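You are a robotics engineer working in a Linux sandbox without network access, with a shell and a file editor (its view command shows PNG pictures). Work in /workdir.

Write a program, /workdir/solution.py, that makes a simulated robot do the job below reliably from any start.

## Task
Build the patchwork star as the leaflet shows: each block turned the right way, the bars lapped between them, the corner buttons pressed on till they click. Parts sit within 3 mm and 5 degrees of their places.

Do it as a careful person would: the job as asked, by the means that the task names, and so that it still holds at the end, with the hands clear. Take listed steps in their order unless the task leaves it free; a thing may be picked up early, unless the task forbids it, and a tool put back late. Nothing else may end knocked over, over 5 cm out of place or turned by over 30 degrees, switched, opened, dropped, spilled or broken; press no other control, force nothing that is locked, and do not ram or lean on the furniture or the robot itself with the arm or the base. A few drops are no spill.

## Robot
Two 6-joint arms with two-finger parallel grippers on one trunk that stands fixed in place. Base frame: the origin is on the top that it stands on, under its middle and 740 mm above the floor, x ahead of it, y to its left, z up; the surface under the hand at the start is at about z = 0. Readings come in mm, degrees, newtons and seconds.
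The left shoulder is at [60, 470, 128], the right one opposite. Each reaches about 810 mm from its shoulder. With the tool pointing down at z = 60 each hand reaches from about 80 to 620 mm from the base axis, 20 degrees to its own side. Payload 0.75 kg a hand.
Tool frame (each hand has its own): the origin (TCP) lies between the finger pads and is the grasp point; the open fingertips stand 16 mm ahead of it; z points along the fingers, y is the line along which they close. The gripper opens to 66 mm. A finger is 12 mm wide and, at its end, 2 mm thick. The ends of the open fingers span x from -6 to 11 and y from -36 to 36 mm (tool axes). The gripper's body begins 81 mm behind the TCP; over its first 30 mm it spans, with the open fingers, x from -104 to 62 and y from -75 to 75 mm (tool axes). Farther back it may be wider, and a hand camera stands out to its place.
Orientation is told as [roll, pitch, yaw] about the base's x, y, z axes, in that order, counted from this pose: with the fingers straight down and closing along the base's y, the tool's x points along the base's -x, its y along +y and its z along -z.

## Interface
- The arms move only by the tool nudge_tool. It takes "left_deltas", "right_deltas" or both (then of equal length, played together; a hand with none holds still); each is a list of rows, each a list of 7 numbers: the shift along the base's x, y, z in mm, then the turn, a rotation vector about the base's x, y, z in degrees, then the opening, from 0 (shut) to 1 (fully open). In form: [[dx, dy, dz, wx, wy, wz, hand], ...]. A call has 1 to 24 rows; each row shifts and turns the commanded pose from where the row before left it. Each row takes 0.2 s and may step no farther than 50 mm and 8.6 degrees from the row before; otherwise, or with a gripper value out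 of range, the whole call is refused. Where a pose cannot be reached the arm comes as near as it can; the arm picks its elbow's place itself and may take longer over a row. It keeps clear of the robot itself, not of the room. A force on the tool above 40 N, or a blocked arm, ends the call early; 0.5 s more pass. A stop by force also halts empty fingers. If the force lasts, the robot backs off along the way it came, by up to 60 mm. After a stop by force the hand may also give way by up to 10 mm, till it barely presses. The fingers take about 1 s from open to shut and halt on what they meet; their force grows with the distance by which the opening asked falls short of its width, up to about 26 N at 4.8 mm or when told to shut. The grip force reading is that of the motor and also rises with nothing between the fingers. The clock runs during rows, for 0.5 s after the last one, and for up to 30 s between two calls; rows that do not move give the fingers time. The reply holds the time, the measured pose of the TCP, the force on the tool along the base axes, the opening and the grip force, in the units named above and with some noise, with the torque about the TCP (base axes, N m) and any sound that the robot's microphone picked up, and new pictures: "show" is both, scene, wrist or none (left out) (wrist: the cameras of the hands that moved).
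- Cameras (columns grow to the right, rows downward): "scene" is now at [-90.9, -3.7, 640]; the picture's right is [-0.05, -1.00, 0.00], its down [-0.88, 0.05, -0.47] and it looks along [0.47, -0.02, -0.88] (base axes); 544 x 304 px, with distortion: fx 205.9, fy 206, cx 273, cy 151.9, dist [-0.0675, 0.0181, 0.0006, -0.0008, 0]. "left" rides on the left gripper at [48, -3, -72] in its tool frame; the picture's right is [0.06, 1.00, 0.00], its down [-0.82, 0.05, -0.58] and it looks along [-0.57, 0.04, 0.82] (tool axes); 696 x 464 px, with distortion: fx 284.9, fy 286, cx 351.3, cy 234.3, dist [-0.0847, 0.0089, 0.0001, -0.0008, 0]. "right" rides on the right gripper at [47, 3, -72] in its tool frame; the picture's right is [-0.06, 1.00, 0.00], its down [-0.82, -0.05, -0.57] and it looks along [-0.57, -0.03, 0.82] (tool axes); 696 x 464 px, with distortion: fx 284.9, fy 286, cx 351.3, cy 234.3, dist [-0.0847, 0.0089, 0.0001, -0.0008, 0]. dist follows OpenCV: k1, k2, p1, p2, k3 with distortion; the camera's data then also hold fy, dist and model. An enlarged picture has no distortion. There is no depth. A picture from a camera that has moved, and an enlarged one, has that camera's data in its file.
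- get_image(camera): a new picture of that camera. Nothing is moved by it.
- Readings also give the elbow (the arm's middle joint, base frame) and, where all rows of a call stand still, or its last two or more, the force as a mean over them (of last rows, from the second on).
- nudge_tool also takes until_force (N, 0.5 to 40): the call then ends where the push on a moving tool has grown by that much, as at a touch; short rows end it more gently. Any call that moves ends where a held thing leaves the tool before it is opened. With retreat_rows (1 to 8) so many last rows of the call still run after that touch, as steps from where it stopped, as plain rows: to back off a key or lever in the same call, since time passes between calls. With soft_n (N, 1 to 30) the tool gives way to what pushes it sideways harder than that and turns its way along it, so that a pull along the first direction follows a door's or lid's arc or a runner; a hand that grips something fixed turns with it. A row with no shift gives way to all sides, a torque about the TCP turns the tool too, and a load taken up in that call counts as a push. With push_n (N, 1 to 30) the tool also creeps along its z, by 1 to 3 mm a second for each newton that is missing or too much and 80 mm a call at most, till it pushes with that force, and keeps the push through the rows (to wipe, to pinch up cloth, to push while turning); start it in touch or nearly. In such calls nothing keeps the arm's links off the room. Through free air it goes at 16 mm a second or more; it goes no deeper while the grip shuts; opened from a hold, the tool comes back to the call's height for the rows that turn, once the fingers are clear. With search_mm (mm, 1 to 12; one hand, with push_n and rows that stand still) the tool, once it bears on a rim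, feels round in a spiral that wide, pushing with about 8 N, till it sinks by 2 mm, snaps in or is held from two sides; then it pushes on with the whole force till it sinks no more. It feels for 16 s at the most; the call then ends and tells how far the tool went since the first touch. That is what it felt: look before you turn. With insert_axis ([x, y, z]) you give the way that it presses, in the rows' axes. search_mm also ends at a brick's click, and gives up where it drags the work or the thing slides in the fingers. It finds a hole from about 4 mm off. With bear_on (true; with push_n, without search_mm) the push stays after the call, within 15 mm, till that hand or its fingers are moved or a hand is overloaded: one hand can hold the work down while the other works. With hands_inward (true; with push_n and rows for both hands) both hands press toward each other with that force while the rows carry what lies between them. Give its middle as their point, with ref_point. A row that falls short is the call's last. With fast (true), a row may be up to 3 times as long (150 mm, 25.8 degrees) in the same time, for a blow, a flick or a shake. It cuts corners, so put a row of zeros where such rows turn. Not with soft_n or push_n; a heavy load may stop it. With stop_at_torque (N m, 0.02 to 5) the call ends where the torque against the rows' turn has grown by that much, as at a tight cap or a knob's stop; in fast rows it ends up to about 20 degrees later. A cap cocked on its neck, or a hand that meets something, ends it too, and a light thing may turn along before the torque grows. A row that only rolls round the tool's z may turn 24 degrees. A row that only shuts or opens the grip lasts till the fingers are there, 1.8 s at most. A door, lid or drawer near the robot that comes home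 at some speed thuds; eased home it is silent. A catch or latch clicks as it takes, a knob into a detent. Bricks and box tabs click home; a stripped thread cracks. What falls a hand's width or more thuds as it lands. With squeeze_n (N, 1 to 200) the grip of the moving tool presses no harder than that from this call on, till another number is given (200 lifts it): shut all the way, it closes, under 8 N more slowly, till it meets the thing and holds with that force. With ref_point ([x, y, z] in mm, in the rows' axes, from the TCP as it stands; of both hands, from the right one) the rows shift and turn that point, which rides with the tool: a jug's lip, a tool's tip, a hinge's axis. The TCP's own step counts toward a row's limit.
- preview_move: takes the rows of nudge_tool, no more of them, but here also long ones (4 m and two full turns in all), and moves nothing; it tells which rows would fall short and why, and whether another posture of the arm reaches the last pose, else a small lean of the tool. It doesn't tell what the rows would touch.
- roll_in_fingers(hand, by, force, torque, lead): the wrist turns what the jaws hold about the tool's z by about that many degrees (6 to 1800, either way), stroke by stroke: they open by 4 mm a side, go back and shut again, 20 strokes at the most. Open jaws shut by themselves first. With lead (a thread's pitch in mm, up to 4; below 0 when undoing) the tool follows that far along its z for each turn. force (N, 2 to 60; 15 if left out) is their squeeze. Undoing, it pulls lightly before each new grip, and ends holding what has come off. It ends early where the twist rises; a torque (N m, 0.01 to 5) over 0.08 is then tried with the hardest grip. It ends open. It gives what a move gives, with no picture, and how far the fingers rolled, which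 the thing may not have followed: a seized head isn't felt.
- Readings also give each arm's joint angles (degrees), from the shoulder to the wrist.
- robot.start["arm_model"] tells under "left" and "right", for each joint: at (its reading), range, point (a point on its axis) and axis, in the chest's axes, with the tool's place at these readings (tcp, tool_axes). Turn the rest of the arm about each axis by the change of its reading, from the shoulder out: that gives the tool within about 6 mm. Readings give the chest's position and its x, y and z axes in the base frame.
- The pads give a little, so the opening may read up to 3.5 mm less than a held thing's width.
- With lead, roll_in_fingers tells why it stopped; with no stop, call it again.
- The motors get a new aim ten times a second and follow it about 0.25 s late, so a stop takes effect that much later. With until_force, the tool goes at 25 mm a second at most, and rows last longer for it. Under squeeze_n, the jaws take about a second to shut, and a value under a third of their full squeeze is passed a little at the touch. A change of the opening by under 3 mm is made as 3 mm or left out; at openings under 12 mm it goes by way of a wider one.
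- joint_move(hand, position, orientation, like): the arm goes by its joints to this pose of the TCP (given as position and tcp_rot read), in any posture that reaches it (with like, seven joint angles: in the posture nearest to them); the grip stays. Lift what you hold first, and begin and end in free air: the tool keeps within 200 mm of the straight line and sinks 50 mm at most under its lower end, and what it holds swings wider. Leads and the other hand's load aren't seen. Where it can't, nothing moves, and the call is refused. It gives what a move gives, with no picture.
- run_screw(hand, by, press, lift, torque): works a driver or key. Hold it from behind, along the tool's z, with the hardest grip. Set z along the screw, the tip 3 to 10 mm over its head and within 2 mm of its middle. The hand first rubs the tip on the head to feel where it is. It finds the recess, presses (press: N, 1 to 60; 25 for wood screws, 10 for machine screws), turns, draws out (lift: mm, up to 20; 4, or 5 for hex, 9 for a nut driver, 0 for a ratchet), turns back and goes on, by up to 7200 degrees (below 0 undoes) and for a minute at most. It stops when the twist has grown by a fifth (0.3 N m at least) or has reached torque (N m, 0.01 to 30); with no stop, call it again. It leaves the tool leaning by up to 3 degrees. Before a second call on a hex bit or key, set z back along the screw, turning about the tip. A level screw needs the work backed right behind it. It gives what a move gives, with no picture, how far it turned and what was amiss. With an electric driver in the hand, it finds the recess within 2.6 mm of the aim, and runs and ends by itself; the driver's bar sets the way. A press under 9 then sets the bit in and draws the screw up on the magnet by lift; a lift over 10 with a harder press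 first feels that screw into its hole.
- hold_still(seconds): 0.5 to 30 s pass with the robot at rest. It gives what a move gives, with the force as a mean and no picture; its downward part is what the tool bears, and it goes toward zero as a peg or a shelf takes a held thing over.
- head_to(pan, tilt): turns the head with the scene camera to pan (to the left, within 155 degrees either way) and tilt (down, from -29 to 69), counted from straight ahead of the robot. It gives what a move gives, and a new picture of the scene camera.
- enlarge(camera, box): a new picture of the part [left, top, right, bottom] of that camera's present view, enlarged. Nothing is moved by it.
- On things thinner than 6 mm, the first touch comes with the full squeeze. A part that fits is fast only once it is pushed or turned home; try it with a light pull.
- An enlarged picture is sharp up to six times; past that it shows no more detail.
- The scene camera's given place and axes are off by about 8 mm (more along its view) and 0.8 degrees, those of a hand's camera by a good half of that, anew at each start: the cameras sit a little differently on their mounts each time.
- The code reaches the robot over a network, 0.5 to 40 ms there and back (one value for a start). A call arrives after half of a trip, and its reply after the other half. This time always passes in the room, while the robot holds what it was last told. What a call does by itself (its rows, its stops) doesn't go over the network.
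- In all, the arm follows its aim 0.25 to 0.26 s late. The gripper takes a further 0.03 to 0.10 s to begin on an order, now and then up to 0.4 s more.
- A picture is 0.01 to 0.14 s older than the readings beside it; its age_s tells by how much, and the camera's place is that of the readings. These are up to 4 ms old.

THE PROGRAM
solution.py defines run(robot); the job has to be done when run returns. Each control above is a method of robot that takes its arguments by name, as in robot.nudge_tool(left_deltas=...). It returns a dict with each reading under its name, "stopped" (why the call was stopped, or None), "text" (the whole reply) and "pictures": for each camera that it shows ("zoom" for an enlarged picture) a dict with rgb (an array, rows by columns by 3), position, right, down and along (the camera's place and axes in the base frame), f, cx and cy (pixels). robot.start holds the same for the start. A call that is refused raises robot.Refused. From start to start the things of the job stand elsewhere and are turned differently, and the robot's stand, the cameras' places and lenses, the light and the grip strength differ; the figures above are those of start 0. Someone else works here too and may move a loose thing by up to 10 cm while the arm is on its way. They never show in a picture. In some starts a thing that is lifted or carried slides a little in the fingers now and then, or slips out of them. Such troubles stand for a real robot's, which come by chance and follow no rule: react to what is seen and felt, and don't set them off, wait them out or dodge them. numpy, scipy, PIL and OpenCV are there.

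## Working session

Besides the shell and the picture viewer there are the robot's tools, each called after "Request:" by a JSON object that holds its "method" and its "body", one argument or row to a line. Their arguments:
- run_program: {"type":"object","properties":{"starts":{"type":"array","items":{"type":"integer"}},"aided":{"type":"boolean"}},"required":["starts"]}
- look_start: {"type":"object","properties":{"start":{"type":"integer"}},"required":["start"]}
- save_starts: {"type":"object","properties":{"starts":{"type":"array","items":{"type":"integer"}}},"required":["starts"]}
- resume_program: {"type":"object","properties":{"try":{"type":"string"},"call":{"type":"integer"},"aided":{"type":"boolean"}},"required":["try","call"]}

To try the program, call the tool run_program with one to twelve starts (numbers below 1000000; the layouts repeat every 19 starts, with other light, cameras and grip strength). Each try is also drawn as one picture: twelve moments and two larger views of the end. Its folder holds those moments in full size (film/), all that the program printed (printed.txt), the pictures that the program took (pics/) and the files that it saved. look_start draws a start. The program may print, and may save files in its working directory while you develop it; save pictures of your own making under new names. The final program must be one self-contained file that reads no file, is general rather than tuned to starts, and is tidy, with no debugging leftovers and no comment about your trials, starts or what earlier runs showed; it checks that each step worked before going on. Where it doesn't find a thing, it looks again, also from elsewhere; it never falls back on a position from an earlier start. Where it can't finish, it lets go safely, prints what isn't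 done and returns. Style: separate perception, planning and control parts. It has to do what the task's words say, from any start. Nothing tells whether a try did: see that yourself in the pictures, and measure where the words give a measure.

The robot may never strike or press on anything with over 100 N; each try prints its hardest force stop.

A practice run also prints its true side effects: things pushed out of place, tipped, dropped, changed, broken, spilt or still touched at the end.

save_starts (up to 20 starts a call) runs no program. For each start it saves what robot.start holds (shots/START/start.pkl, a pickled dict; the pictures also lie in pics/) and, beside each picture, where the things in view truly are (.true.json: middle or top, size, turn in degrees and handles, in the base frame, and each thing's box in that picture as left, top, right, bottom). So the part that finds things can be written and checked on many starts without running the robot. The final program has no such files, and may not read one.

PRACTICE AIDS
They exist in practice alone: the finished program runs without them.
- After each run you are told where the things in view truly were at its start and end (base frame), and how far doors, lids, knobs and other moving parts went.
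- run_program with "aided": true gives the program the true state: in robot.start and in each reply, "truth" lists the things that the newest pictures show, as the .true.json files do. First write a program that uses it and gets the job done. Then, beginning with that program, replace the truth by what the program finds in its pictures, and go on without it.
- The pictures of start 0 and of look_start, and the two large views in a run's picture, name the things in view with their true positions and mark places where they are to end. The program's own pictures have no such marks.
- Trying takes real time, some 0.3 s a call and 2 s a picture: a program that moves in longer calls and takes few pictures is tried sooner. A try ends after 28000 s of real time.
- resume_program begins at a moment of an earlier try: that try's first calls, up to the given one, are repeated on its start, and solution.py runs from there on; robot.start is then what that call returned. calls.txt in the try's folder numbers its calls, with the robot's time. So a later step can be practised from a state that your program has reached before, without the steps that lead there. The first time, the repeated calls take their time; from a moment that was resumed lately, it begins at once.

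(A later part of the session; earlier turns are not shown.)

```bash
cd /workdir; wc -l src/*.py; cat src/90_job.py; free -g; nproc
```

```text
    14 src/00_head.py
   208 src/10_geom.py
   310 src/20_models.py
   188 src/30_vision.py
   246 src/35_find.py
   155 src/36_stray.py
    81 src/37_track.py
    55 src/40_calibrate.py
   382 src/50_plan.py
   184 src/60_arm.py
   210 src/70_workshop.py
   283 src/80_handle.py
   157 src/90_job.py
  2473 total

# ======================================================================================
# The job
# ======================================================================================


class Job:
    """Fills the slots step by step; after a setback it takes stock, clears up and plans anew."""

    PATIENCE = 12

    def __init__(self, robot):
        self.workshop = Workshop(robot)
        self.world, self.planner = self.workshop.world, self.workshop.planner
        self.troubles = (Setback, robot.Refused, ValueError)
        self.calibrated, self.inspected, self.visited = False, False, []

    def build(self):
        idle = 0
        while idle < self.PATIENCE:
            left = len(self.world.open_slots())
            try:
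                if self.work():
                    return
            except self.troubles as trouble:
                dbg('SETBACK', trouble); isinstance(trouble, Setback) or print(traceback.format_exc()[-600:])  #DBG
                print(f"Setback: {trouble}.")
            idle = 0 if len(self.world.open_slots()) < left else idle + 1

    def work(self):
        """Takes stock and works on from there; tells whether the star is finished."""
        self.free_hands()
        if not self.calibrated:
            self.workshop.calibrate()
            self.workshop.take_inventory()
            self.calibrated = True
        if not self.world.open_slots() and self.inspect():
            return True
        self.workshop.survey()
        dbg('SURVEY', len(self.world.parts), len(self.world.open_slots()))  #DBG
        while self.world.open_slots() and not self.world.strays() and self.make_move():
            self.planner.failures.clear()
        if self.world.strays():
            self.clear_up(self.world.strays()[0])
        return False

    def make_move(self):
        """Brings one part to its slot or toward it; where none can be had, shifts what may be in the way instead."""
        snapshot(self.workshop)  #DBG
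        slots, parts, busy = self.world.next_slots(), self.world.next_parts(), self.workshop.busy
        if not parts:
            raise Setback(f"no {slots[0].kind.name} is to be found")
        move = self.planner.next_move(parts, slots, busy and busy.hand)
        if move is None:
            self.shift(parts[0])
            return False
        dbg('MOVE', move.hand, move.part.kind.name, move.part.place[:2, 3], move.slot and move.slot.local[:2, 3], 'lean', round(180 - tilt_of(move.grip)), 'reach', round(np.linalg.norm((move.goal[:3, 3] - self.planner.kinematics[move.hand].shoulder)[:2])))  #DBG
        self.planner.failures.append(move.manner)
        stage(self, move)  #DBG
        if move.slot:
            Fitter(self.workshop, move).fill()
        else:
            handler = Handler(self.workshop, move)
            handler.take()
            handler.set_down()
        return True

    def clear_up(self, stray):
        """Presses a fallen part home if it has dropped into its slot, else picks it up."""
        snapshot(self.workshop)  #DBG
        for slot in self.world.next_slots():
            dropped_in = slot not in self.visited and lies_in(stray, slot, self.world.board)
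            move = dropped_in and self.planner.visit(stray, slot)
            if move:
                dbg('VISIT', move.hand, stray.kind.name)  #DBG
                self.visited.append(slot)
                Fitter(self.workshop, move).approve()
                return
        self.shift(stray)

    def shift(self, part):
        """Stands a part on the open table; where the fingers can't get at it, one of its neighbours."""
        def gap(other):
            return clearance(carry(other.place, other.kind.shape.points), [(part.kind.shape, part.place)], 50)

        neighbours = sorted((other for other in self.world.parts if other is not part and gap(other) < 50), key=gap)
        move = next(filter(None, map(self.planner.rescue, [part] + neighbours)), None)
        if move is None:
            part.doubted = True
            raise Setback(f"the {part.kind.name} can't be gripped")
        dbg('RESCUE', move.hand, move.part.kind.name, move.part.middle, 'cost', move.cost, 'room', move.room, 'pad', carry(move.grip, PAD_POINT), 'dir', move.grip[:3, 2])  #DBG
        self.planner.failures.append(move.manner)
        Handler(self.workshop, move).take()
        self.put_down(self.workshop.arms[move.hand])

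    def put_down(self, arm):
        """Stands what a hand holds on the open table; a bar that it can't stand upright changes hands first."""
        kind, grip = arm.cargo.kind, inverse(arm.cargo.place)
        if kind.family == "bar" and grip[2, 2] > -0.5:
            move = self.planner.handover(arm.hand, arm.cargo)
            if move:
                dbg('HANDOVER', move.hand, move.part.middle, round(yaw_of(move.part.place)), 'cost', move.cost, 'pad', carry(move.grip, PAD_POINT))  #DBG
                self.planner.failures.append(move.manner)
                Handler(self.workshop, move).take_over()
                return self.put_down(self.workshop.arms[move.hand])
        view, lot = self.workshop.glance(), self.workshop.random
        spots = [spot for spot in self.planner.free_spots(arm.cargo) if view.bare(kind, spot) and lot.random() < 0.7]
        move = self.planner.putting_down(arm.hand, arm.cargo, spots)
        dbg('PUT', len(spots), move and (move.goal[:3, 3], round(tilt_of(move.goal)), move.cost))  #DBG
        return Handler(self.workshop, move).set_down(insist=True) if move else arm.abandon()

    def free_hands(self):
        """Draws the hands clear of the table's things, and puts down what one of them still holds."""
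        arms = [arm for arm in self.workshop.arms.values() if arm.away and self.calibrated]
        for arm in sorted(arms, key=lambda each: each.holding):
            if arm.holding and not any(other.holding for other in arms if other is not arm):
                self.workshop.make_room(arm)
                arm.rise_to(CARRY_HEIGHT)
                self.put_down(arm)
            else:
                arm.release()

    def inspect(self):
        """A last look at the whole star; a slot that does not show its part's colours is opened once more."""
        self.workshop.rest()
        view = self.workshop.glance()
        snapshot(self.workshop)  #DBG
        wrong = [slot for slot in self.world.slots if not self.inspected and not shows_colours(view, self.world, slot)]
        self.inspected = True
        for slot in wrong:
            slot.filled = False
        return not wrong

    def leave(self):
        """Lets go safely, parks the hands and tells what is left to do."""
        try:
            for arm in self.workshop.arms.values():
                if arm.holding:
                    arm.abandon()
                elif arm.away:
                    arm.release()
            self.workshop.rest()
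        except self.troubles as trouble:
            print(f"The hands are not parked: {trouble}.")
        left = [slot.kind.name for slot in self.world.open_slots()]
        print(f"Not in place: {', '.join(left)}." if left else "The star is finished.")


def run(robot):
    robot = Rec(robot)  #DBG
    job = Job(robot)
    restore(job)  #DBG
    try:
        job.build()
    finally:
        job.leave()
        robot.save()  #DBG
               total        used        free      shared  buff/cache   available
Mem:               3           0           2           0           0           3
Swap:              0           0           0
2
```

```bash
cd /workdir; for k in 253 254 255 256 257 258 259 260 261 262 263 264; do echo $k $(stat -c '%y' runs/031_start$k/dbg.txt | cut -c12-19) $(ls runs/031_start$k | tr '\n' ' ') $(du -sm runs/031_start$k | cut -f1)MB $(ls runs/031_start$k/pics | wc -l); done; cat dev/build.sh; cat dev/final.sh; ls dev; dmesg 2>/dev/null | tail; cat /sys/fs/cgroup/memory.max /sys/fs/cgroup/memory.events /sys/fs/cgroup/memory.peak 2>/dev/null; df -h /workdir
```

```text
253 03:01:03 calls.txt dbg.txt film film.png pics printed.txt solution.py 119MB 622
254 03:21:29 calls.txt dbg.txt film film.png log.pkl notes.pkl pics printed.txt solution.py 361MB 1126
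255 03:04:13 calls.txt dbg.txt film film.png log.pkl notes.pkl pics printed.txt solution.py 247MB 618
256 03:17:11 calls.txt dbg.txt film film.png log.pkl notes.pkl pics printed.txt solution.py 322MB 932
257 03:15:50 calls.txt dbg.txt film film.png log.pkl notes.pkl pics printed.txt solution.py 304MB 880
258 02:53:26 calls.txt dbg.txt film film.png pics printed.txt solution.py 102MB 538
259 03:13:19 calls.txt dbg.txt film film.png log.pkl notes.pkl pics printed.txt solution.py 286MB 876
260 03:08:51 calls.txt dbg.txt film film.png log.pkl notes.pkl pics printed.txt solution.py 287MB 756
261 03:12:26 calls.txt dbg.txt film film.png log.pkl notes.pkl pics printed.txt solution.py 321MB 846
262 02:50:46 calls.txt dbg.txt film film.png pics printed.txt solution.py 83MB 492
263 03:18:16 calls.txt dbg.txt film film.png log.pkl notes.pkl pics printed.txt solution.py 301MB 932
264 03:14:29 calls.txt dbg.txt film film.png log.pkl notes.pkl pics printed.txt solution.py 320MB 928
#!/bin/bash
# development build: sources + recorder; optional argument: python to append (e.g. STAGE.update(...))
cd /workdir && (cat src/*.py dev/rec.py; echo "$1") > solution.py && python3 -c "import ast;ast.parse(open('solution.py').read())" && wc -l solution.py
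#!/bin/bash
# final build: the sources without the development lines
cd /workdir && cat src/*.py | grep -v '#DBG' > solution.py && python3 -c "import ast;ast.parse(open('solution.py').read())" && wc -l solution.py && grep -nE 'dbg|keep\(|snapshot|REC|TRIED|stage\(' solution.py; awk 'length>120' solution.py | wc -l
brief.py
build.sh
calls.py
e1.py
e2.py
e3.py
e4.py
e5.py
e6.py
e7.py
e8.py
e9.py
edit.py
end.py
final.sh
kin.py
lib.py
mont.py
ov.py
plot.py
pm.py
rec.py
resume.py
seeks.py
seg.sh
sum.py
sv.py
tries.py
trk.py
x2.py
xlib.py
Filesystem      Size  Used Avail Use% Mounted on
/dev/vda        252G   28G   54G  35% /
```

```bash
cd /workdir; cat src/36_stray.py src/70_workshop.py
```

```text
# ======================================================================================
# Perception: finding a part that has fallen, however it lies
# ======================================================================================

ANY_WAY = (6, 6, 6, 8, 8, 8)
BROOD = 30
REGION, VICINITY = 150.0, 50.0
LARGEST_HEAP = 15000.0
LOOK_ALIKES = {
    "block": [rotation((flip, 0, 0)) @ rotation((0, 0, yaw)) for flip in (0, 180) for yaw in (0, 90, 180, 270)],
    "bar": [rotation((roll, 0, 0)) for roll in (0, 90, 180, 270)],
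    "button": [rotation((flip, 0, 0)) for flip in (0, 180)],
}


class Clues:
    """The colours and edges in one view that may belong to a part and that the known bodies do not account for."""

    def __init__(self, view, kind, bodies, spot, random):
        self.picture, shape = view.picture, kind.shape
        expected, own = self._expected(bodies), view.map & kind.colours > 0
        unexplained = (view.map & (expected | UNSEEN | colour_bits("grey")) == 0) & (expected != 0)
        expected[self._background(unexplained, spot)] = 0
        self.worth = np.select([(expected == 0) | (view.map == UNSEEN), own & (view.map & expected == 0), own],
                               [0, 1, 0.4], -0.6).astype(np.float32)
        logs = np.log(self.picture.light)
        slopes = ((cv2.Sobel(logs, -1, 1, 0) + 1j * cv2.Sobel(logs, -1, 0, 1)) ** 2).sum(2) / 64
        self.edges = slopes / (abs(slopes) + 0.01) * (expected != 0) * ~self._known_edges(bodies)
        chosen = random.permutation(np.flatnonzero(shape.faces_a.any(1)))[:90]
        self.points, self.tangents = shape.points[chosen] - kind.middle, shape.tangents[chosen]
        self.faces = shape.faces_a[chosen], shape.faces_b[chosen]

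    def _expected(self, bodies):
        """For each pixel the colours that it should show; none where the robot or a leaflet is in the way."""
        expected = np.pad(np.full(self.picture.size[::-1] - 2, colour_bits("grey"), np.int16), 1)
        hulls = [(carry(where, hull), shape.colours) for shape, where in bodies for hull in shape.hulls]
        hulls.sort(key=lambda pair: pair[0][:, 2].max())
        for corners, colours in hulls + [(corners, 0) for corners in self.picture.blockers]:
            outline = self.picture.silhouette(corners)
            if outline is not None:
                cv2.fillConvexPoly(expected[1:-1, 1:-1], outline - 1, colours)
        return expected

    def _background(self, unexplained, spot):
        """The unexplained patches that are too large to be parts, such as other tables and what lies on them."""
        _, labels, stats, _ = cv2.connectedComponentsWithStats(unexplained.astype(np.uint8))
        pixel = np.linalg.norm(self.picture.place[:3, 3] - np.r_[spot, 0]) / self.picture.focal[0]
        large = unexplained & (stats[labels, cv2.CC_STAT_AREA] * pixel ** 2 > LARGEST_HEAP)
        return cv2.dilate(large.astype(np.uint8), np.ones((13, 13))) > 0

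    def _known_edges(self, bodies):
        known = np.zeros(self.picture.size[::-1], np.uint8)
        for pixel in self.picture.project(visible_edges(self.picture, bodies, np.eye(4), ())[0]):
            cv2.circle(known, np.round(pixel).astype(int).tolist(), 2, 1, -1)
        return known > 0

    def _pixels(self, turns, middles, points):
        placed = points @ turns.transpose(0, 2, 1) + middles[:, None]
        return self.picture.project(placed.reshape(-1, 3)).reshape(len(turns), -1, 2)

    def hints(self, points):
        """How much the colour seen at each point speaks for the part."""
        return sample(self.worth, self.picture.project(points).reshape(-1, 100, 2)).ravel()

    def scores(self, turns, middles, blur):
        """How well the part suits the clues at each of many poses; edges count within about blur pixels."""
        field = blur * cv2.GaussianBlur(np.dstack([self.edges.real, self.edges.imag]).astype(np.float32), (0, 0), blur)
        eyes = ((self.picture.place[:3, 3] - middles)[:, None] @ turns)[:, 0]
        a, b = (eyes @ faces.T > (self.points * faces).sum(1) for faces in self.faces)
        pixels = self._pixels(turns, middles, self.points)
        along = ((self._pixels(turns, middles, self.points + self.tangents) - pixels) @ (1, 1j)) ** 2
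        on_edge = np.clip(-(sample(field, pixels) @ (1, -1j) * along).real / (abs(along) + 1e-9), 0, 1)
        inside, outside = (sample(self.worth, self._pixels(turns, middles, self.points + way * sum(self.faces)))
                           for way in (-3, 3))
        return (inside.mean(1) + np.average(on_edge, 1, (a | b) + 1e-9)
                - np.average(np.maximum(outside - 0.4, 0), 1, (a ^ b) + 1e-9))


def rough_poses(views, kind, bodies, spot, radius, count, random):
    """Scores and poses, best first, that suit the clues round a spot: many are drawn by lot, and the best improved."""
    clues = [Clues(view, kind, bodies, spot, random) for view in views]

    def wobbles(number, spread):
        return Rotation.from_rotvec(random.normal(size=(number, 3)) * spread, degrees=True).as_matrix()

    def scores(turns, middles, blur):
        heights = turns[:, 2] @ clues[0].points.T + middles[:, 2:]
        unlikely = np.max([-0.05 * heights.min(1), 0.001 * heights.min(1), 0.02 * (heights.max(1) - 110)], axis=0)
        return np.mean([np.maximum(each.scores(turns, middles, blur), -0.1) for each in clues], axis=0) - unlikely

    middles = random.uniform((*(spot - radius), 6), (*(spot + radius), 66), (100000, 3))
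    odds = (np.mean([np.maximum(each.hints(middles), 0) for each in clues], axis=0) + 0.01) ** 3
    middles = random.choice(middles, 12000, p=odds / odds.sum())
    angles = np.c_[90 * (random.random(len(middles)) < 0.4), random.uniform(0, 360, len(middles))]
    turns = wobbles(len(middles), 8) @ Rotation.from_euler("xz", angles, degrees=True).as_matrix()
    swing = np.degrees(1 / np.maximum(kind.half_size[[1, 0, 0]], 18))
    found = scores(turns, middles, 5)
    for count_left, step in zip(np.geomspace(250, 30, 24).astype(int), np.geomspace(8, 1, 24)):
        leaders = np.argsort(-found)[:count_left]
        varied = random.random((count_left * BROOD, 6)) < 0.5
        sizes = np.tile(np.linspace(0, step, BROOD), count_left)[:, None] * varied
        turns = np.repeat(turns[leaders], BROOD, axis=0)
        shifts = (turns @ random.normal(0, sizes[:, :3])[..., None])[..., 0]
        middles = np.repeat(middles[leaders], BROOD, axis=0) + shifts
        turns = turns @ wobbles(len(turns), sizes[:, 3:] * swing)
        found = scores(turns, middles, 0.5 + 0.5 * step)
        best = np.arange(count_left) * BROOD + found.reshape(-1, BROOD).argmax(1)
        turns, middles, found = turns[best], middles[best], found[best]
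    poses = []
    for index in np.argsort(-found):
        place = pose(middles[index], turns[index]) @ pose(-kind.middle)
        outline = carry(place, kind.shape.points[::9])
        if all(abs(kind.shape.distance(carry(inverse(other), outline))).mean() > 2.5 for _, other in poses):
            poses.append((found[index], place))
    return poses[:count]


def settled(part):
    """The same part, as no stray if it stands upright on the table.

    A stray is lifted as far as it seems to reach into the table, and a button is given a level y axis.
    """
    if tilt_of(part.place) < (10 if part.kind is BUTTON else 5) and abs(part.place[2, 3]) < 4:
        return Part(part.kind, levelled(part.place))
    spin = np.degrees(np.arctan2(part.place[2, 1], part.place[2, 0])) * (part.kind is BUTTON)
    depth = max(0.0, -carry(part.place, part.kind.shape.points)[:, 2].min())
    return Part(part.kind, shifted(part.place, depth * UP) @ level_pose(0, 0, 0, spin), stray=True)


def weigh_stray(views, kind, bodies, guess):
    """Fits a part to all views; returns how much speaks for it, whether that is beyond doubt, and the part."""
    pictures, pieces = [view.picture for view in views], [(kind.shape, pose(-kind.middle))]
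    near = [body for body in bodies if clearance(carry(guess, kind.probes), [body], 60) < 60]
    middle = refine(pictures, pieces, guess @ pose(kind.middle), ANY_WAY, near, (8, 4)).place
    fits = [fit_edges([picture], pieces, middle, (1.5, 1.5, 1.5, 0.3, 0.3, 0.3), near, 4) for picture in pictures]
    part = Part(kind, middle @ pose(-kind.middle))
    likeness = max(view.likeness(kind, part.place) for view in views)
    edges = sum(len(fit.points) for fit in fits) + 1
    quality = sum(fit.quality * len(fit.points) for fit in fits) / edges
    evidence = edges / len(kind.shape.points) * (quality - 0.55) * (4 + likeness)
    possible = not overlaps(part, near + [TABLE], 3) and right_way_up(pictures, kind, part.place)
    sunk = not possible  #DBG
    dbg('   try', part.middle, round(tilt_of(part.place)), round(yaw_of(part.place)), 'q', quality, [round(f.quality, 2) for f in fits], [len(f.points) for f in fits], 'like', likeness, 'ev', evidence, 'sunk', sunk)  #DBG
    TRIED.append((evidence, quality, likeness, sunk, [len(f.points) for f in fits], [f.quality for f in fits], part))  #DBG
    return evidence, evidence > 1.1 and quality > 0.77 and likeness > 0.7 and possible, part


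def find_stray(views, kind, bodies, guesses):
    """The part at the best of the guessed poses and their look-alikes; None if it is not there."""
    trials = sorted((weigh_stray(views, kind, bodies, guess) for guess in guesses), key=lambda trial: -trial[0])
    trials += [weigh_stray(views, kind, bodies, part.place @ pose(kind.middle, turn) @ pose(-kind.middle))
               for _, _, part in trials[:3] for turn in LOOK_ALIKES[kind.family][1:]]
    best = max((trial for trial in trials if trial[1]), key=lambda trial: trial[0], default=None)
    return best and settled(best[2])

# ======================================================================================
# Control: looking about and moving through the room
# ======================================================================================


class Workshop:
    """The robot at its table: keeps the picture of the world up to date and moves the hands through it."""

    HEAD_TILT, SIDE_PANS = 55, (-25, 25)
    OVERVIEW_SLOPES, OVERVIEW_FOCAL = np.array([0.88, 0.46]), 600
    SEARCH_SPOTS = lattice((150, 420), (0, -250, 250, -500, 500), [0])[:, :2]

    def __init__(self, robot):
        self.robot = robot
        self.arms = {hand: Arm(robot, hand) for hand in HANDS}
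        self.world = World()
        self.planner = Planner(self.world, {hand: arm.kinematics for hand, arm in self.arms.items()})
        self.head, self.head_correction = None, np.eye(4)
        self.whites = {}
        self.busy = None
        self.random = np.random.default_rng(0)

    def turn_head(self, pan):
        data = self.robot.head_to(pan=pan, tilt=self.HEAD_TILT)["pictures"]["scene"]
        self.head = Picture(data, camera_pose(data) @ self.head_correction)

    def enlarged(self, corners):
        box = np.clip([corners.min(0), corners.max(0)], 0, self.head.size).astype(int).ravel().tolist()
        return self.robot.enlarge(camera="scene", box=box)["pictures"]["zoom"]

    def head_picture(self, data):
        blockers = [piece for arm in self.arms.values() if arm.away for piece in arm.outline()]
        return Picture(data, self.head.place, blockers)

    def overview(self, pan=0):
        """A sharp picture of the table from the head, joined from four enlarged ones."""
        self.turn_head(pan)
        middle, half = self.head.middle, self.head.focal * self.OVERVIEW_SLOPES
        tiles = [matched(self.enlarged(np.array([middle - 4 * np.array(side), middle + half * side])), self.head)
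                 for side in itertools.product((-1, 1), repeat=2)]
        picture = self.head_picture(stitched(tiles, self.OVERVIEW_FOCAL))
        self.whites["scene"] = table_colour([picture])  #DBG
        return ColourView(picture, table_colour([picture]))

    def close_up(self, points):
        """An enlarged picture from the head that takes in these points."""
        if not self.head.sees(points).all():
            self.turn_head(float(np.degrees(np.arctan2(*points.mean(0)[1::-1])) / 2))
        return self.head_picture(self.enlarged(self.head.project(points)))

    def look_for_board(self):
        """Returns an overview that shows the board, and the board's pose in it."""
        for pan in (0, 20, -20):
            view = self.overview(pan)
            fit = find_board(view, self.world)
            if fit.quality > 0.7:
                return view, fit.place
        raise Setback("the board is not to be seen")

    def aligned(self, view, seen_board):
        """The same view, with the camera put where the board's known pose says that it is."""
        view.picture.place = self.world.board @ inverse(seen_board) @ view.picture.place
        return ColourView(view.picture, view.white)

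    def calibrate(self):
        """Learns the errors of both arms and of the head camera; begins anew if the board is moved meanwhile."""
        self.rest()
        view, seen = self.look_for_board()
        for _ in range(3):
            self.world.board = levelled(seen)
            self.world.fixtures = find_leaflets(self.aligned(view, seen))
            calibration, before = Calibration(self.robot.start, self.world.board), seen
            for hand, arm in self.arms.items():
                pictures = []
                for angles in self.planner.viewpoints(hand, arm.model.mount):
                    self.go(arm, arm.kinematics.forward(angles), route=joint_route)
                    pictures.append(arm.picture())
                    calibration.add(hand, arm.q, pictures[-1], self.world.assembly())
                self.whites[hand] = table_colour(pictures)
            self.rest()
            view, seen = self.look_for_board()
            if calibration.sound() and np.abs(pose_twist(inverse(before) @ seen)).max() < 3:
                for hand, arm in self.arms.items():
                    arm.model = calibration.models[hand]
                    arm.note(arm.reply)
                self.world.board = levelled(calibration.board)
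                camera = view.picture.place
                self.head_correction = inverse(camera) @ self.world.board @ inverse(seen) @ camera
                return
        raise Setback("the arms' views of the board do not agree")

    def glance(self):
        """Finds the board anew and returns the overview."""
        view, seen = self.look_for_board()
        self.world.board = levelled(seen)
        return self.aligned(view, seen)

    def panned_view(self, pan):
        """An overview that is aligned on the board, where that is seen at its known place."""
        view = self.overview(pan)
        fit = fit_edges([view.picture], self.world.assembly(), self.world.board, HEAD_SPREAD)
        return self.aligned(view, fit.place) if fit.quality > 0.7 else view

    def take_inventory(self):
        """Notes the parts as they are laid out, flat on the table."""
        for pan in (0, *self.SIDE_PANS):
            if self.world.missing():
                self.world.parts += find_parts(self.panned_view(pan), self.world.missing(), self.world.bodies())

    def survey(self):
        """Finds the board and the leaflets anew, and looks closely for parts that have moved, till one is a stray."""
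        world, known = self.world, self.world.parts
        last_worked = [self.busy.tool[:2, 3]] if self.busy else []
        self.rest()
        overviews = [self.glance()]
        world.fixtures, world.parts = find_leaflets(overviews[0]), []
        seen, covered, lost = recall_parts(overviews[0], known, world.bodies())
        world.parts = seen + covered
        if world.missing():
            overviews += map(self.panned_view, self.SIDE_PANS)
        for kind in world.missing():
            if world.strays():
                break
            alike = [part for part in lost if part.kind is kind]
            likely = [part.middle[:2] for part in alike] + last_worked
            if not self.seek(kind, overviews, likely, [part.place for part in alike]):
                for part in covered:
                    part.doubted = True

    def leads(self, kind, overviews, likely):
        """Where to look for a part, as (spot, radius, guessed poses, overview): the likely spots first.

        Spots where the head sees nothing of it come last, and only once the work can't go on without the part.
        """
        def facing(spot):
            point = [np.r_[spot, 0]]
            return min(overviews, key=lambda view: np.linalg.norm(view.picture.project(point) - view.picture.middle))

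        for spots in (likely, self.SEARCH_SPOTS):
            found = [rough_poses([facing(spot)], kind, self.world.bodies(), spot, REGION, 1, self.random)[0]
                     for spot in spots]
            for score, place in sorted(found, key=lambda pair: -pair[0]):
                if score > 0.9:
                    spot = carry(place, kind.middle)[:2]
                    yield spot, VICINITY, [place], facing(spot)
            if spots is likely or not self.world.next_parts():
                yield from ((spot, REGION, [], facing(spot)) for spot in spots)

    def seek(self, kind, overviews, likely, last_poses):
        """Looks closely for a part that may lie any way up; tells whether it was found."""
        searched = []
        for spot, radius, guesses, overview in self.leads(kind, overviews, likely):
            if any(np.linalg.norm(spot - other) < 25 and radius <= reach for other, reach in searched):
                continue
            searched.append((spot, radius))
            dbg('SEEK', kind.name, spot, radius)  #DBG
            views, bodies = self.close_views(np.r_[spot, 15]), self.world.bodies()
            if views:
                views.append(overview)
                keep('seek', kind=kind.name, spot=spot, radius=radius, views=[(dict(rgb=cv2.imencode('.png', np.clip(v.picture.rgb, 0, 255).astype(np.uint8))[1], f=v.picture.focal[0], fy=v.picture.focal[1], cx=v.picture.middle[0] + .5, cy=v.picture.middle[1] + .5, dist=v.picture.distortion), v.picture.place, v.picture.blockers, v.white) for v in views]); snapshot(self)  #DBG
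                guesses += [place for _, place in rough_poses(views, kind, bodies, spot, radius, 4, self.random)]
                guesses += last_poses
                guesses += [self.world.board @ slot.local for slot in self.world.next_slots() if slot.kind is kind]
                part = find_stray(views, kind, bodies, guesses)
                if part:
                    dbg('FOUND', part.stray, part.middle, round(tilt_of(part.place))); keep('found', place=part.place)  #DBG
                    self.world.parts.append(part)
                    return True
        return False

    def close_views(self, target):
        """Two views of a target from the hand that gets nearest to it, or none."""
        for arm in sorted(self.arms.values(), key=lambda each: np.linalg.norm(each.kinematics.shoulder - target)):
            views = []
            for tool in self.planner.lookouts(arm.hand, arm.model.mount, target, self.head.place[:3, 3], self.random):
                arm.opening = 1.0
                self.go(arm, tool)
                views.append(self.view(arm))
            if views:
                return views
        return []

    def rest(self):
        for arm in self.arms.values():
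            if arm.away:
                self.swing(arm, rest_pose(arm.hand))
        self.busy = None

    def make_room(self, arm):
        """Parks the other hand."""
        other = self.arms[other_hand(arm.hand)]
        if other.away:
            self.swing(other, rest_pose(other.hand))
        self.busy = arm

    def go(self, arm, tool, route=None):
        self.make_room(arm)
        self.swing(arm, tool, route)

    def swing(self, arm, tool, route=None):
        self.busy, route = arm, route or arm.kinematics.route
        obstacles = self.arms[other_hand(arm.hand)].bodies()
        stations = self.planner.way(arm.hand, arm.angles, arm.angles_for(tool), arm.points(), route, obstacles)
        if not stations:
            raise Setback(f"the {arm.hand} hand finds no free way")
        arm.travel(stations, route)

    def view(self, arm):
        return ColourView(arm.picture(), self.whites[arm.hand])
```

```bash
cd /workdir; cat src/50_plan.py
```

```text
# ======================================================================================
# Planning: grips, relays and ways clear of everything on the table
# ======================================================================================

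FULL_GAP = 66.0
TAKING_ROOM, LEAVING_ROOM = 14.0, 7.0
FINGERTIP = np.array([2.5, 0.0, 15.3])
TIP_REACH = 6.3
CARRY_HEIGHT = 72.0


@dataclass(frozen=True)
class Handling:
    """How a family of parts is gripped; short_of_seat is left to go when the fingertips reach its neighbours."""

    tip_height: float
    short_of_seat: float
    yaw_step: int
    lean_costs: tuple


HANDLING = {
    "block": Handling(5.5, 0, 90, ((12, 0), (24, 0), (0, 0.3), (-12, 2))),
    "bar": Handling(15, 5, 180, ((0, 0), (10, 0), (22, 3), (-12, 1))),
    "button": Handling(2.5, 0, 20, ((12, 0), (0, 0.3), (24, 0.3))),
}


def box_points(low, high, step):
    points = lattice(*(np.linspace(a, b, int((b - a) / step) + 2) for a, b in zip(low, high)))
    return points[((points == low) | (points == high)).any(1)]


def finger_points():
    rows = []
    for z in (15.5, 13, 10, 6, 1, -5, -12, -20, -30, -40, -52):
        half, thick = 6.3 + 0.4 * (15.5 - z), np.interp(-z, (-16, 16, 52), (2, 13, 24))
        rows.append(lattice(np.linspace(-half, half, 7) + PAD_POINT[0], (0, thick), [z]))
    return np.vstack(rows)


FINGER = finger_points()
PALM_BOXES = [((-24, -76, -111), (18, 76, -78)), ((-112, -24, -135), (-30, 24, -94)),
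              ((30, -14, -110), (62, 14, -70)), ((-45, -45, -245), (45, 45, -111))]
PALM_PIECES = [box_points(*box, step) for box, step in zip(PALM_BOXES, (20, 16, 16, 30))]
PALM = np.vstack(PALM_PIECES)
HAND = Shape(PALM_BOXES + [slab(2.5, 0, 16, 25, -8, 16), slab(2.5, 0, 26, 34, -32, -8), slab(2.5, 0, 33, 40, -78, -32)],
             step=100)
JOINT_HOUSING = box_points((-40, -40, -40), (40, 40, 40), 100)


def hand_points(gap):
    finger = FINGER + (0, min(gap, FULL_GAP) / 2, 0)
    return np.vstack([finger, finger * (1, -1, 1), PALM])


def swept(points, tools):
    """The points of a hand at each of these poses."""
    return np.vstack([carry(tool, points) for tool in tools])


def grip_pose(kind, yaw, lean):
    """The tool's pose in the frame of the upright part that it holds."""
    slant = np.radians(abs(lean))
    height = HANDLING[kind.family].tip_height + TIP_REACH * (np.cos(slant) + np.sin(slant))
    return tool_pose((0, 0, height), yaw, lean) @ pose(-PAD_POINT)


def grip_width(kind, grip):
    """How wide the part is between the fingers; a bar may also be held by its height or across two edges."""
    roll = np.radians(30 * round(np.degrees(np.arcsin(min(1.0, abs(grip[2, 1])))) / 30))
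    return kind.width * np.cos(roll) + kind.height * np.sin(roll)


def restings(kind, grip):
    """The ways in which a grip can stand a part on the table, as (quarter turns from upright, pose), best first.

    Where the fingertips stand out below the part, it is let go from a few millimetres up.
    """
    axis, ways = np.eye(3)[0] if kind.family == "bar" else unit(grip[:3, 1] * (1, 1, 0)), []
    for quarters in (0, 1, -1, 2):
        turned = pose(matrix=rotation(90 * quarters * axis))
        resting = shifted(turned, -np.r_[carry(turned, kind.middle)[:2], carry(turned, kind.shape.points)[:, 2].min()])
        fingers, palm = (carry(resting @ grip, points)[:, 2].min() for points in (FINGER, PALM))
        if fingers > -7 and palm > 8:
            ways.append((abs(quarters), shifted(resting, max(0, -1.5 - fingers) * UP)))
    return ways


@functools.cache
def rescue_grips(kind):
    """Grips from all sides for a part that may lie any way up, each with a cost for the turns that it leaves to do."""
    if kind.family == "bar":
        rolls = (0, 90, -90, 180, 60, -60, 120, -120)
        options = itertools.product(rolls, (0, -18, 18, -57, 57, -75, 75), (7, 3), (0, 180), (0, 12, -12))
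    else:
        depth, yaws = 3.5 if kind is BUTTON else 6, range(0, 360, HANDLING[kind.family].yaw_step)
        options = itertools.product((0, 180), [0], [depth], yaws, range(-90, 91, 10))
    grips = []
    for roll, along, depth, yaw, lean in options:
        pads = (along, 0, (kind.width if roll % 180 else kind.height) / 2 - depth)
        grip = pose(kind.middle, rotation((roll, 0, 0))) @ tool_pose(pads, yaw, lean) @ pose(-PAD_POINT)
        if kind.family == "bar":
            quarters = [3 if roll % 90 else abs(roll) / 90]
        else:
            quarters = [way[0] for way in restings(kind, grip)]
        if quarters:
            grips.append((grip, 20 * quarters[0] + abs(along) / 40 + abs(lean - 10) / 40 + 8 / depth))
    return grips


def at_carry_height(tool, place):
    """The tool's pose straight over a part at this place, high enough to clear all that is built."""
    return shifted(tool, (CARRY_HEIGHT - place[2, 3]) * UP)


def backed_off(tool, distance):
    """The tool's pose drawn back along its pads, as nearly upward as they allow."""
    return shifted(tool, distance * pad_frame(tool)[:3, 2])


def rest_pose(hand):
    return tool_pose((280, 470 if hand == "left" else -470, 260), 0, 0)


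def other_hand(hand):
    return HANDS[1 - HANDS.index(hand)]


def joint_route(first, last, fractions):
    return [first + fraction * (last - first) for fraction in fractions]


@dataclass
class Move:
    """One hand takes a part with a grip, opened by so much room, and brings it to a goal: a slot or a spot."""

    hand: str
    part: Part
    grip: np.ndarray
    cost: float
    goal: np.ndarray = None
    slot: Slot = None
    room: float = TAKING_ROOM

    @property
    def manner(self):
        return self.hand, self.part.kind, round(tilt_of(self.grip))


def cheapest(moves):
    return min(moves, key=lambda move: move.cost, default=None)


class Planner:
    RELAY_COST, FAILURE_COST, COSTLY = 1.5, 2.5, 10.0

    def __init__(self, world, kinematics):
        self.world, self.kinematics = world, kinematics
        self.failures = []

    def margin(self, hand, tools):
        return min(self.kinematics[hand].margin(self.kinematics[hand].solve(tool)) for tool in tools)

    def wary(self, move):
        """The same move, made dearer for each time that its like has failed."""
        move.cost += self.FAILURE_COST * self.failures.count(move.manner)
        return move

    def stances(self, hand, kind, place, room, bodies):
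        """The cost of each grip (yaw, lean) with which a hand can come down on an upright part at this place."""
        handling, costs = HANDLING[kind.family], {}
        if np.linalg.norm((place[:3, 3] - self.kinematics[hand].shoulder)[:2]) > 700:
            return costs
        points, bodies = hand_points(kind.width + room), bodies + [ROBOT_FEET]
        for yaw, (lean, lean_cost) in itertools.product(range(0, 360, handling.yaw_step), handling.lean_costs):
            low = place @ grip_pose(kind, yaw, lean)
            tools = (low, at_carry_height(low, place))
            margin = self.margin(hand, tools)
            if margin > 3:
                free = clearance(swept(points, tools), bodies)
                if free > 1.5:
                    costs[yaw, lean] = lean_cost / 2 + 8 / margin + 5 / free
        return costs

    def pairings(self, hand, part, takes, goal, leaves, slot):
        """Moves that join a way to take the part with a way to leave it at the goal."""
        return [self.wary(Move(hand, part, grip_pose(part.kind, yaw, lean), a + b,
                               goal @ level_pose(0, 0, 0, later - yaw), slot))
                for (yaw, lean), a in takes.items() for (later, same), b in leaves.items()
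                if same == lean and (later - yaw) % part.kind.symmetry == 0]

    def takes(self, hand, part):
        return self.stances(hand, part.kind, part.place, TAKING_ROOM, self.world.bodies(without=part))

    def leaves(self, hand, slot, without=None):
        """Grips to fill a slot; the farther out the arm works, the less finely it moves."""
        goal = shifted(self.world.board @ slot.local, HANDLING[slot.kind.family].short_of_seat * UP)
        reach = np.linalg.norm((goal[:3, 3] - self.kinematics[hand].shoulder)[:2])
        costs = self.stances(hand, slot.kind, goal, LEAVING_ROOM, self.world.bodies(without))
        return {grip: cost + reach / 100 + max(0, reach - 590) / 8 for grip, cost in costs.items()}

    def next_move(self, parts, slots, busy_hand):
        """The best move that brings one of the parts to one of the slots, or toward it."""
        takes = {(hand, part): self.takes(hand, part) for hand in HANDS for part in parts}
        leaves = {(hand, slot): self.leaves(hand, slot) for hand in HANDS for slot in slots}
        pairs = [(part, slot) for part in parts for slot in slots if part.kind is slot.kind]
        moves = [move for hand in HANDS for part, slot in pairs for move in
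                 self.pairings(hand, part, takes[hand, part], self.world.board @ slot.local, leaves[hand, slot], slot)]
        if all(move.cost > self.COSTLY for move in moves):
            pairs.sort(key=lambda pair: sum(min([99, *(cost for hand in HANDS for cost in costs[hand, key].values())])
                                            for costs, key in zip((takes, leaves), pair)))
            moves += next(filter(None, (self.relays(part, slot, takes, leaves) for part, slot in pairs)), [])
        return min(moves, key=lambda move: move.cost + (move.hand != busy_hand), default=None)

    def visit(self, part, slot):
        """The move by which a hand would have brought a part to the slot that it lies in."""
        return cheapest(Move(hand, part, grip_pose(slot.kind, *grip), cost, self.world.board @ slot.local, slot)
                        for hand in HANDS for grip, cost in self.leaves(hand, slot, part).items())

    def pressing(self, hand, turn, kind, seat, side):
        """The tool's pose with its shut fingertips on a seated part's top, as far to one side as the arm reaches."""
        spots = (carry(seat, (side * along, 0, kind.height)) for along in (PITCH, 54, 18, 0))
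        tools = [pose(spot - turn @ FINGERTIP, turn) for spot in spots]
        return next((tool for tool in tools if self.margin(hand, (tool, shifted(tool, 40 * UP))) > 3), tools[-1])

    def free_spots(self, part):
        """Poses on the open table in front of the robot at which the part has room all round."""
        bodies = self.world.bodies(without=part) + [ROBOT_FEET]
        yaws = {"block": (0, 45), "bar": range(0, 180, 30), "button": [0]}[part.kind.family]
        spots = [level_pose(x, y, 0, yaw) for x, y, _ in lattice(np.arange(100, 470, 30), np.arange(-390, 391, 30), [0])
                 for yaw in yaws]
        return [spot for spot in spots if clearance(carry(spot, part.kind.shape.points[::3]), bodies, 24) >= 20]

    def relays(self, part, slot, takes, leaves):
        """Moves to a spot on the table from which some hand can bring the part to the slot."""
        bodies, goal, moves = self.world.bodies(without=part), self.world.board @ slot.local, []
        if not any(takes[hand, part] for hand in HANDS) or not any(leaves[hand, slot] for hand in HANDS):
            return moves
        spots = sorted(self.free_spots(part), key=lambda spot: np.linalg.norm(spot[:2, 3] - (160, 0)))
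        quarters = range(0, part.kind.symmetry, 90) if part.kind.family == "block" else [0]
        for spot in (spot @ level_pose(0, 0, 0, yaw) for spot in spots for yaw in quarters):
            there = {hand: self.stances(hand, part.kind, spot, TAKING_ROOM, bodies) for hand in HANDS}
            first = cheapest(move for hand in HANDS
                             for move in self.pairings(hand, part, takes[hand, part], spot, there[hand], None))
            second = cheapest(move for hand in HANDS
                              for move in self.pairings(hand, part, there[hand], goal, leaves[hand, slot], slot))
            if first and second:
                first.cost += second.cost + self.RELAY_COST
                moves.append(first)
            if len(moves) >= 16:
                break
        return moves

    def rescue(self, part):
        """The best way to take a part however it lies."""
        bodies, moves = self.world.bodies(without=part) + [ROBOT_FEET, TABLE], []
        for (grip, cost), hand in itertools.product(rescue_grips(part.kind), HANDS):
            tool = part.place @ grip
            if tool[2, 2] > -0.55 or abs(tool[2, 1]) > 0.75 or moves and cost > moves[0].cost:
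                continue
            tools = [backed_off(tool, distance) for distance in (0, 12, 30, CARRY_HEIGHT)]
            margin = self.margin(hand, (tool, tools[-1], shifted(tool, 50 * UP)))
            for room in (TAKING_ROOM, TAKING_ROOM / 2) if margin > 3 else ():
                points = hand_points(grip_width(part.kind, grip) + room)
                free = clearance(swept(points, tools), bodies)
                if free > 0.5:
                    move = Move(hand, part, grip, cost + 16 / margin + 4 / free + 40 / room, room=room)
                    moves = [cheapest(moves + [self.wary(move)])]
        return cheapest(moves)

    def handover(self, giver, cargo):
        """The move by which the other hand takes a held bar in mid-air, a quarter turn nearer to upright."""
        taker, held, moves = other_hand(giver), inverse(cargo.place), []
        bodies, points = self.world.bodies() + [ROBOT_FEET], hand_points(FULL_GAP)
        for grip, cost in rescue_grips(cargo.kind):
            square = abs(grip[:3, 2] @ held[:3, 2]) <= 0.3
            if not square or grip[2, 2] > held[2, 2] - 0.6 or abs(grip[0, 3] - held[0, 3]) < 68:
                continue
            up = -grip[:3, 2] - held[:3, 2]
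            roll = pose(matrix=rotation((np.degrees(np.arctan2(up[1], up[2])), 0, 0)))
            for x, yaw in itertools.product((240, 290, 340), range(0, 360, 15)):
                place = level_pose(x, 0, 170, yaw) @ roll
                giving, taking = place @ held, place @ grip
                if giving[1, 2] * self.kinematics[giver].shoulder[1] > 0 or abs(giving[1, 2]) < 0.55:
                    continue
                margin = min(self.margin(hand, (tool, backed_off(tool, CARRY_HEIGHT)))
                             for hand, tool in ((giver, giving), (taker, taking)))
                if margin > 5 and clearance(swept(points, (giving, taking)), bodies, 30) > 25:
                    move = Move(taker, Part(cargo.kind, place, stray=True), grip, cost + 40 / margin, room=24)
                    moves.append(self.wary(move))
        return cheapest(moves)

    def putting_down(self, hand, cargo, spots):
        """A move that stands what a hand holds on one of these spots, as nearly upright as its grip allows."""
        kind, grip, bodies = cargo.kind, inverse(cargo.place), self.world.bodies() + [ROBOT_FEET]
        points = hand_points(grip_width(kind, grip) + TAKING_ROOM)

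        def moves(resting, turn):
            for spot in spots:
                goal = spot @ level_pose(0, 0, 0, turn) @ resting
                tools = (goal @ grip, shifted(goal @ grip, CARRY_HEIGHT * UP))
                margin = self.margin(hand, tools)
                if margin > 6 and clearance(swept(points, tools), bodies) > 8:
                    yield Move(hand, cargo, grip, np.linalg.norm(goal[:2, 3] - (200, 0)) / 100 + 20 / margin, goal)

        for quarters, resting in restings(kind, grip):
            turns = range(0, 360, {"block": 90, "bar": 180, "button": 45}[kind.family])
            best = list(filter(None, (cheapest(moves(resting, turn)) for turn in turns)))
            for move in best if quarters else ():
                sequel = self.rescue(Part(kind, move.goal, stray=True))
                move.cost += sequel.cost if sequel else 100
            if best:
                return cheapest(best)
        return None

    def way(self, hand, first, last, points, route, obstacles):
        """Stations, as joint angles, on a way from first to last on which the hand's points touch nothing."""
        kinematics, bodies = self.kinematics[hand], self.world.bodies() + [ROBOT_FEET, TABLE] + obstacles
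        ends = [kinematics.forward(angles) for angles in (first, last)]

        def room(stations):
            steps = [angles for a, b in zip([first] + stations, stations)
                     for angles in route(a, b, np.linspace(0.04, 0.96, 24))]
            if min(map(kinematics.margin, steps)) < -4:
                return -np.inf
            return clearance(swept(points, map(kinematics.forward, steps)), bodies, 14)

        detours = [[]]
        for ahead, up in ((-50, 20), (-100, 30), (0, 50), (-160, 40), (60, 30), (130, 30), (-50, 110), (200, 30)):
            near_first, near_last = (kinematics.solve(shifted(tool, (ahead, 0, up))) for tool in ends)
            detours += [vias for vias in ([near_last], [near_first], [near_first, near_last])
                        if all(kinematics.margin(via) > 0 for via in vias)]
        best, most = [], -np.inf
        for vias in detours:
            found = room(vias + [last])
            if found > most + 1:
                best, most = vias, found
            if most >= 13:
                break
        return best + [last] if most > min(0, clearance(carry(ends[0], points), bodies) - 1) else None

    def outlooks(self, hand, mount, target, distances, lowest):
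        """Joint angles at which the hand's camera has the target ahead of its fingers, and the hand is clear of all."""
        kinematics, options = self.kinematics[hand], []
        points, bodies = hand_points(FULL_GAP), self.world.bodies() + [ROBOT_FEET]
        for yaw, lean, roll, distance in itertools.product(range(-180, 180, 30), (0, 20, 40), (-25, 0, 25), distances):
            turn = rotation((0, 0, yaw)) @ rotation((roll, 0, 0)) @ rotation((0, lean, 0)) @ FINGERS_DOWN
            tool = pose(target - turn @ carry(mount, distance * np.array([0, -0.29, 0.96])), turn)
            angles, placed = kinematics.solve(tool), carry(tool, points)
            if (kinematics.margin(angles) > 8 and abs(angles[5]) < 150 and placed[:, 2].min() > lowest
                    and clearance(placed, bodies, 50) > 45):
                options.append(angles)
        return options

    def viewpoints(self, hand, mount, count=7):
        """Joint angles, as unlike each other as can be, from which the hand's camera sees the board."""
        options = self.outlooks(hand, mount, self.world.board[:3, 3], (210, 290), 95)
        weighted = np.array(options) * (1, 1, 1, 1, 1, 0.4)
        chosen = [np.argmin(np.linalg.norm(weighted - weighted.mean(0), axis=1))]
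        while len(chosen) < count:
            distances = [np.linalg.norm(weighted - weighted[index], axis=1) for index in chosen]
            chosen.append(np.argmax(np.min(distances, axis=0)))
        return [options[chosen[0]]] + sorted((options[index] for index in chosen[1:]), key=lambda angles: angles[5])

    def lookouts(self, hand, mount, target, eye, random):
        """Two poses of the tool for a close look at the target, from other sides than an eye; they vary each time."""
        outlooks = self.outlooks(hand, mount, target, (190, 240), 115)
        tools = [self.kinematics[hand].forward(angles) for angles in outlooks]
        if not tools:
            return []
        sights = np.array([(tool @ mount)[:3, 3] - target for tool in tools])
        distances = np.linalg.norm(sights, axis=1)
        sights /= distances[:, None]
        merit = 0.5 * sights[:, 2] - distances / 500 + random.uniform(0, 0.15, len(tools))
        novelty, chosen = np.minimum(np.linalg.norm(sights - unit(eye - target), axis=1), 0.7), []
        for _ in range(2):
            best = np.argmax(merit + novelty)
            novelty = np.minimum(novelty, np.linalg.norm(sights - sights[best], axis=1))
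            chosen.append(tools[best])
        return chosen
```

```bash
cd /workdir; cat tmp/flip.py; cat dev/pm.py; grep -n "BUTTON" -A12 src/20_models.py | head -80; ls runs/031_start254/pics | tail -12; grep -n -B14 -m1 "can't" runs/031_start254/dbg.txt
```

```text
import sys; sys.path.insert(0,'/workdir/dev'); from lib import *
run='028_start250'; L=load(run); N=notes(run)
K={h:Kinematics(L[0][2],h) for h in HANDS}
for k in (819,867,910,954,998,1044):
    w,n=state(N,k); part=w.strays()[0]; P=Planner(w,K); base=part.place.copy(); out=[]
    low=carry(base,part.kind.shape.points)[:,2].min()
    for lift in (0,-low,-low+1):
        part.place=shifted(base,lift*UP); m=P.rescue(part); out.append((round(lift,1),m.hand,round(m.cost,1),round(tilt_of(m.grip))))
    print(k,part.middle,round(tilt_of(base)),out)
G=[(round(c,1),round(tilt_of(g)),[w[0] for w in restings(BUTTON,g)]) for g,c in rescue_grips(BUTTON) if abs(g[0,1])<.01 and g[1,1]>0]
print(G)
"""python3 dev/pm.py RUN_startK cols scale n n n ... : montage of the try's saved pictures -> tmp/a.png"""
import sys,glob,cv2,numpy as np
run,cols,sc=sys.argv[1],int(sys.argv[2]),float(sys.argv[3]); ims=[]
for n in sys.argv[4:]:
    f=glob.glob(f'/workdir/runs/{run}/pics/{int(n):03d}_*.png')[0]; im=cv2.resize(cv2.imread(f),(int(696*sc),int(464*sc)),interpolation=cv2.INTER_AREA)
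    cv2.putText(im,f.split('/')[-1][:-4],(4,16),0,.55,(0,0,255),2); ims.append(im)
while len(ims)%cols: ims.append(0*ims[0])
cv2.imwrite('/workdir/tmp/a.png',np.vstack([np.hstack(ims[i:i+cols]) for i in range(0,len(ims),cols)]))
11:BUTTON_RADIUS, BUTTON_HEIGHT, BUTTON_HOLES, CHAMFER = 12.0, 14.0, 4.2, 1.5
12-PIN_RADIUS, HOLE_RADIUS = 2.9, 3.6
13-SHORT_PIN_TOP, TALL_PIN_TOP = PLATE + 11.5, PLATE + 36.5
14-RIM = 1.5 * PITCH
15-GRAZING = 0.13
16-
17-
18-def lattice(xs, ys, zs):
19-    return np.stack(np.meshgrid(xs, ys, zs, indexing="ij"), axis=-1).reshape(-1, 3).astype(float)
20-
21-
22-class Shape:
23-    """A union of boxes and upright cylinders, with sample points along its edges and markings.
--
162:    return Shape(cylinders=[(0, 0, BUTTON_RADIUS, 0.5, BUTTON_HEIGHT - CHAMFER)],
163:                 rings=[(0, 0, BUTTON_RADIUS - CHAMFER, BUTTON_HEIGHT), (0, 0, PIN_RADIUS, 0.5)], step=1.5)
164-
165-
166-# Colours as (log red/green, log blue/green, log brightness) against the grey table, with their tolerances.
167-COLOURS = {
168-    "grey": ((0.0, 0.0, -0.15), (0.035, 0.04, 0.22)),
169-    "black": ((0.0, 0.0, -1.15), (0.05, 0.06, 0.3)),
170-    "white": ((0.0, -0.02, 0.36), (0.035, 0.04, 0.1)),
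171-    "cream": ((0.04, -0.1, 0.36), (0.035, 0.05, 0.16)),
172-    "board": ((0.11, -0.23, 0.22), (0.035, 0.045, 0.3)),
173-    "light": ((0.18, -0.31, 0.0), (0.035, 0.045, 0.3)),
174-    "dark": ((0.3, -0.25, -0.7), (0.07, 0.07, 0.28)),
175-    "red": ((0.8, -0.06, -0.5), (0.22, 0.06, 0.35)),
--
222:BUTTON = Kind("button", "button", button_shape(), (BUTTON_RADIUS, BUTTON_RADIUS), BUTTON_HEIGHT, 1, PALE)
223-BOARD = Kind("board", "board", board_shape(), (122, 122), PLATE, 90, ("board", "light", "dark"))
224-TABLE = Shape([((-200, -900, -100), (800, 900, 0))], step=1000), np.eye(4)
225-ROBOT_FEET = Shape(cylinders=[(0, 0, 45, 0, 400), (60, 470, 105, 0, 150), (60, -470, 105, 0, 150)], step=100), np.eye(4)
226-
227-
228-@dataclass(eq=False)
229-class Slot:
230-    """A place of the finished star: the leaflet's step that fills it, and its pose on the board.
231-
232-    catches are the heights over its seat at which the part meets the stud, pins, blocks or bars that guide it.
233-    """
234-
--
250:                  Slot(5, BUTTON, quarter @ level_pose(RIM, RIM, PLATE + BAR_HEIGHT), (tall - BAR_HEIGHT,))]
251-    for side in (-1, 1):
252-        slots += [Slot(3, LIGHT, level_pose(0, side * PITCH / 2, PLATE), (BLOCK_HEIGHT, short)),
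253-                  Slot(4, DARK, level_pose(side * PITCH / 2, 0, PLATE, 90), (BAR_HEIGHT, BLOCK_HEIGHT, LAP)),
254-                  Slot(4, DARK, level_pose(side * RIM, 0, PLATE, 90), (BAR_HEIGHT, tall - LAP, LAP))]
255-    return sorted(slots, key=lambda slot: slot.step)
256-
257-
258-@dataclass(eq=False)
259-class Part:
260-    """A loose part. A stray does not stand upright on the table; a doubted one may not lie where it seems to."""
261-
262-    kind: Kind
991_zoom.json
991_zoom.png
992_zoom.json
992_zoom.png
993_zoom.json
993_zoom.png
994_zoom.json
994_zoom.png
996_left.json
996_left.png
998_left.json
998_left.png
670-973 at part [-0.88 -0.14  0.98 -0.03 -0.11  0.11] [ 0.7  6.5 -0.1]
671-974 gripped 22.8 [1.6 5.6 0.3]
672-976   held 0.83 [-0.01  0.74  0.17  0.   -0.   -0.01]
673-979 STAGED button [433.75  16.95  98.92] 0.62 42
674-981 SETBACK staged drop
675-1001 SEEK button [413.08  28.92] 50.0
676-1006    try [413.08  28.92  12.52] 97 158 q 0.0 [0.0, 0.0, 0.0] [0, 0, 0] like 0.96 ev -0.02 sunk True
677-1006    try [391.56  28.17  41.57] 98 -176 q 0.89 [0.87, 0.82, 1.0] [94, 115, 97] like 0.96 ev 3.33 sunk True
678-1006    try [497.19 -55.15  65.47] 9 -89 q 0.46 [0.37, 0.4, 0.55] [46, 127, 127] like 0.0 ev -0.71 sunk True
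679-1006    try [391.55  28.35  42.46] 86 -173 q 0.95 [0.9, 0.95, 0.99] [99, 108, 106] like 0.92 ev 3.94 sunk False
680-1006    try [413.08  28.92  12.52] 83 158 q 0.0 [0.0, 0.0, 0.0] [0, 0, 0] like 0.96 ev -0.02 sunk True
681-1006    try [496.48 -54.97  65.58] 173 -89 q 0.47 [0.29, 0.38, 0.63] [34, 108, 107] like 0.0 ev -0.5 sunk False
682-1006 FOUND True [391.55  28.35  42.46] 86
683-1006 SURVEY 1 1
684:1006 SETBACK the button can't be gripped
```

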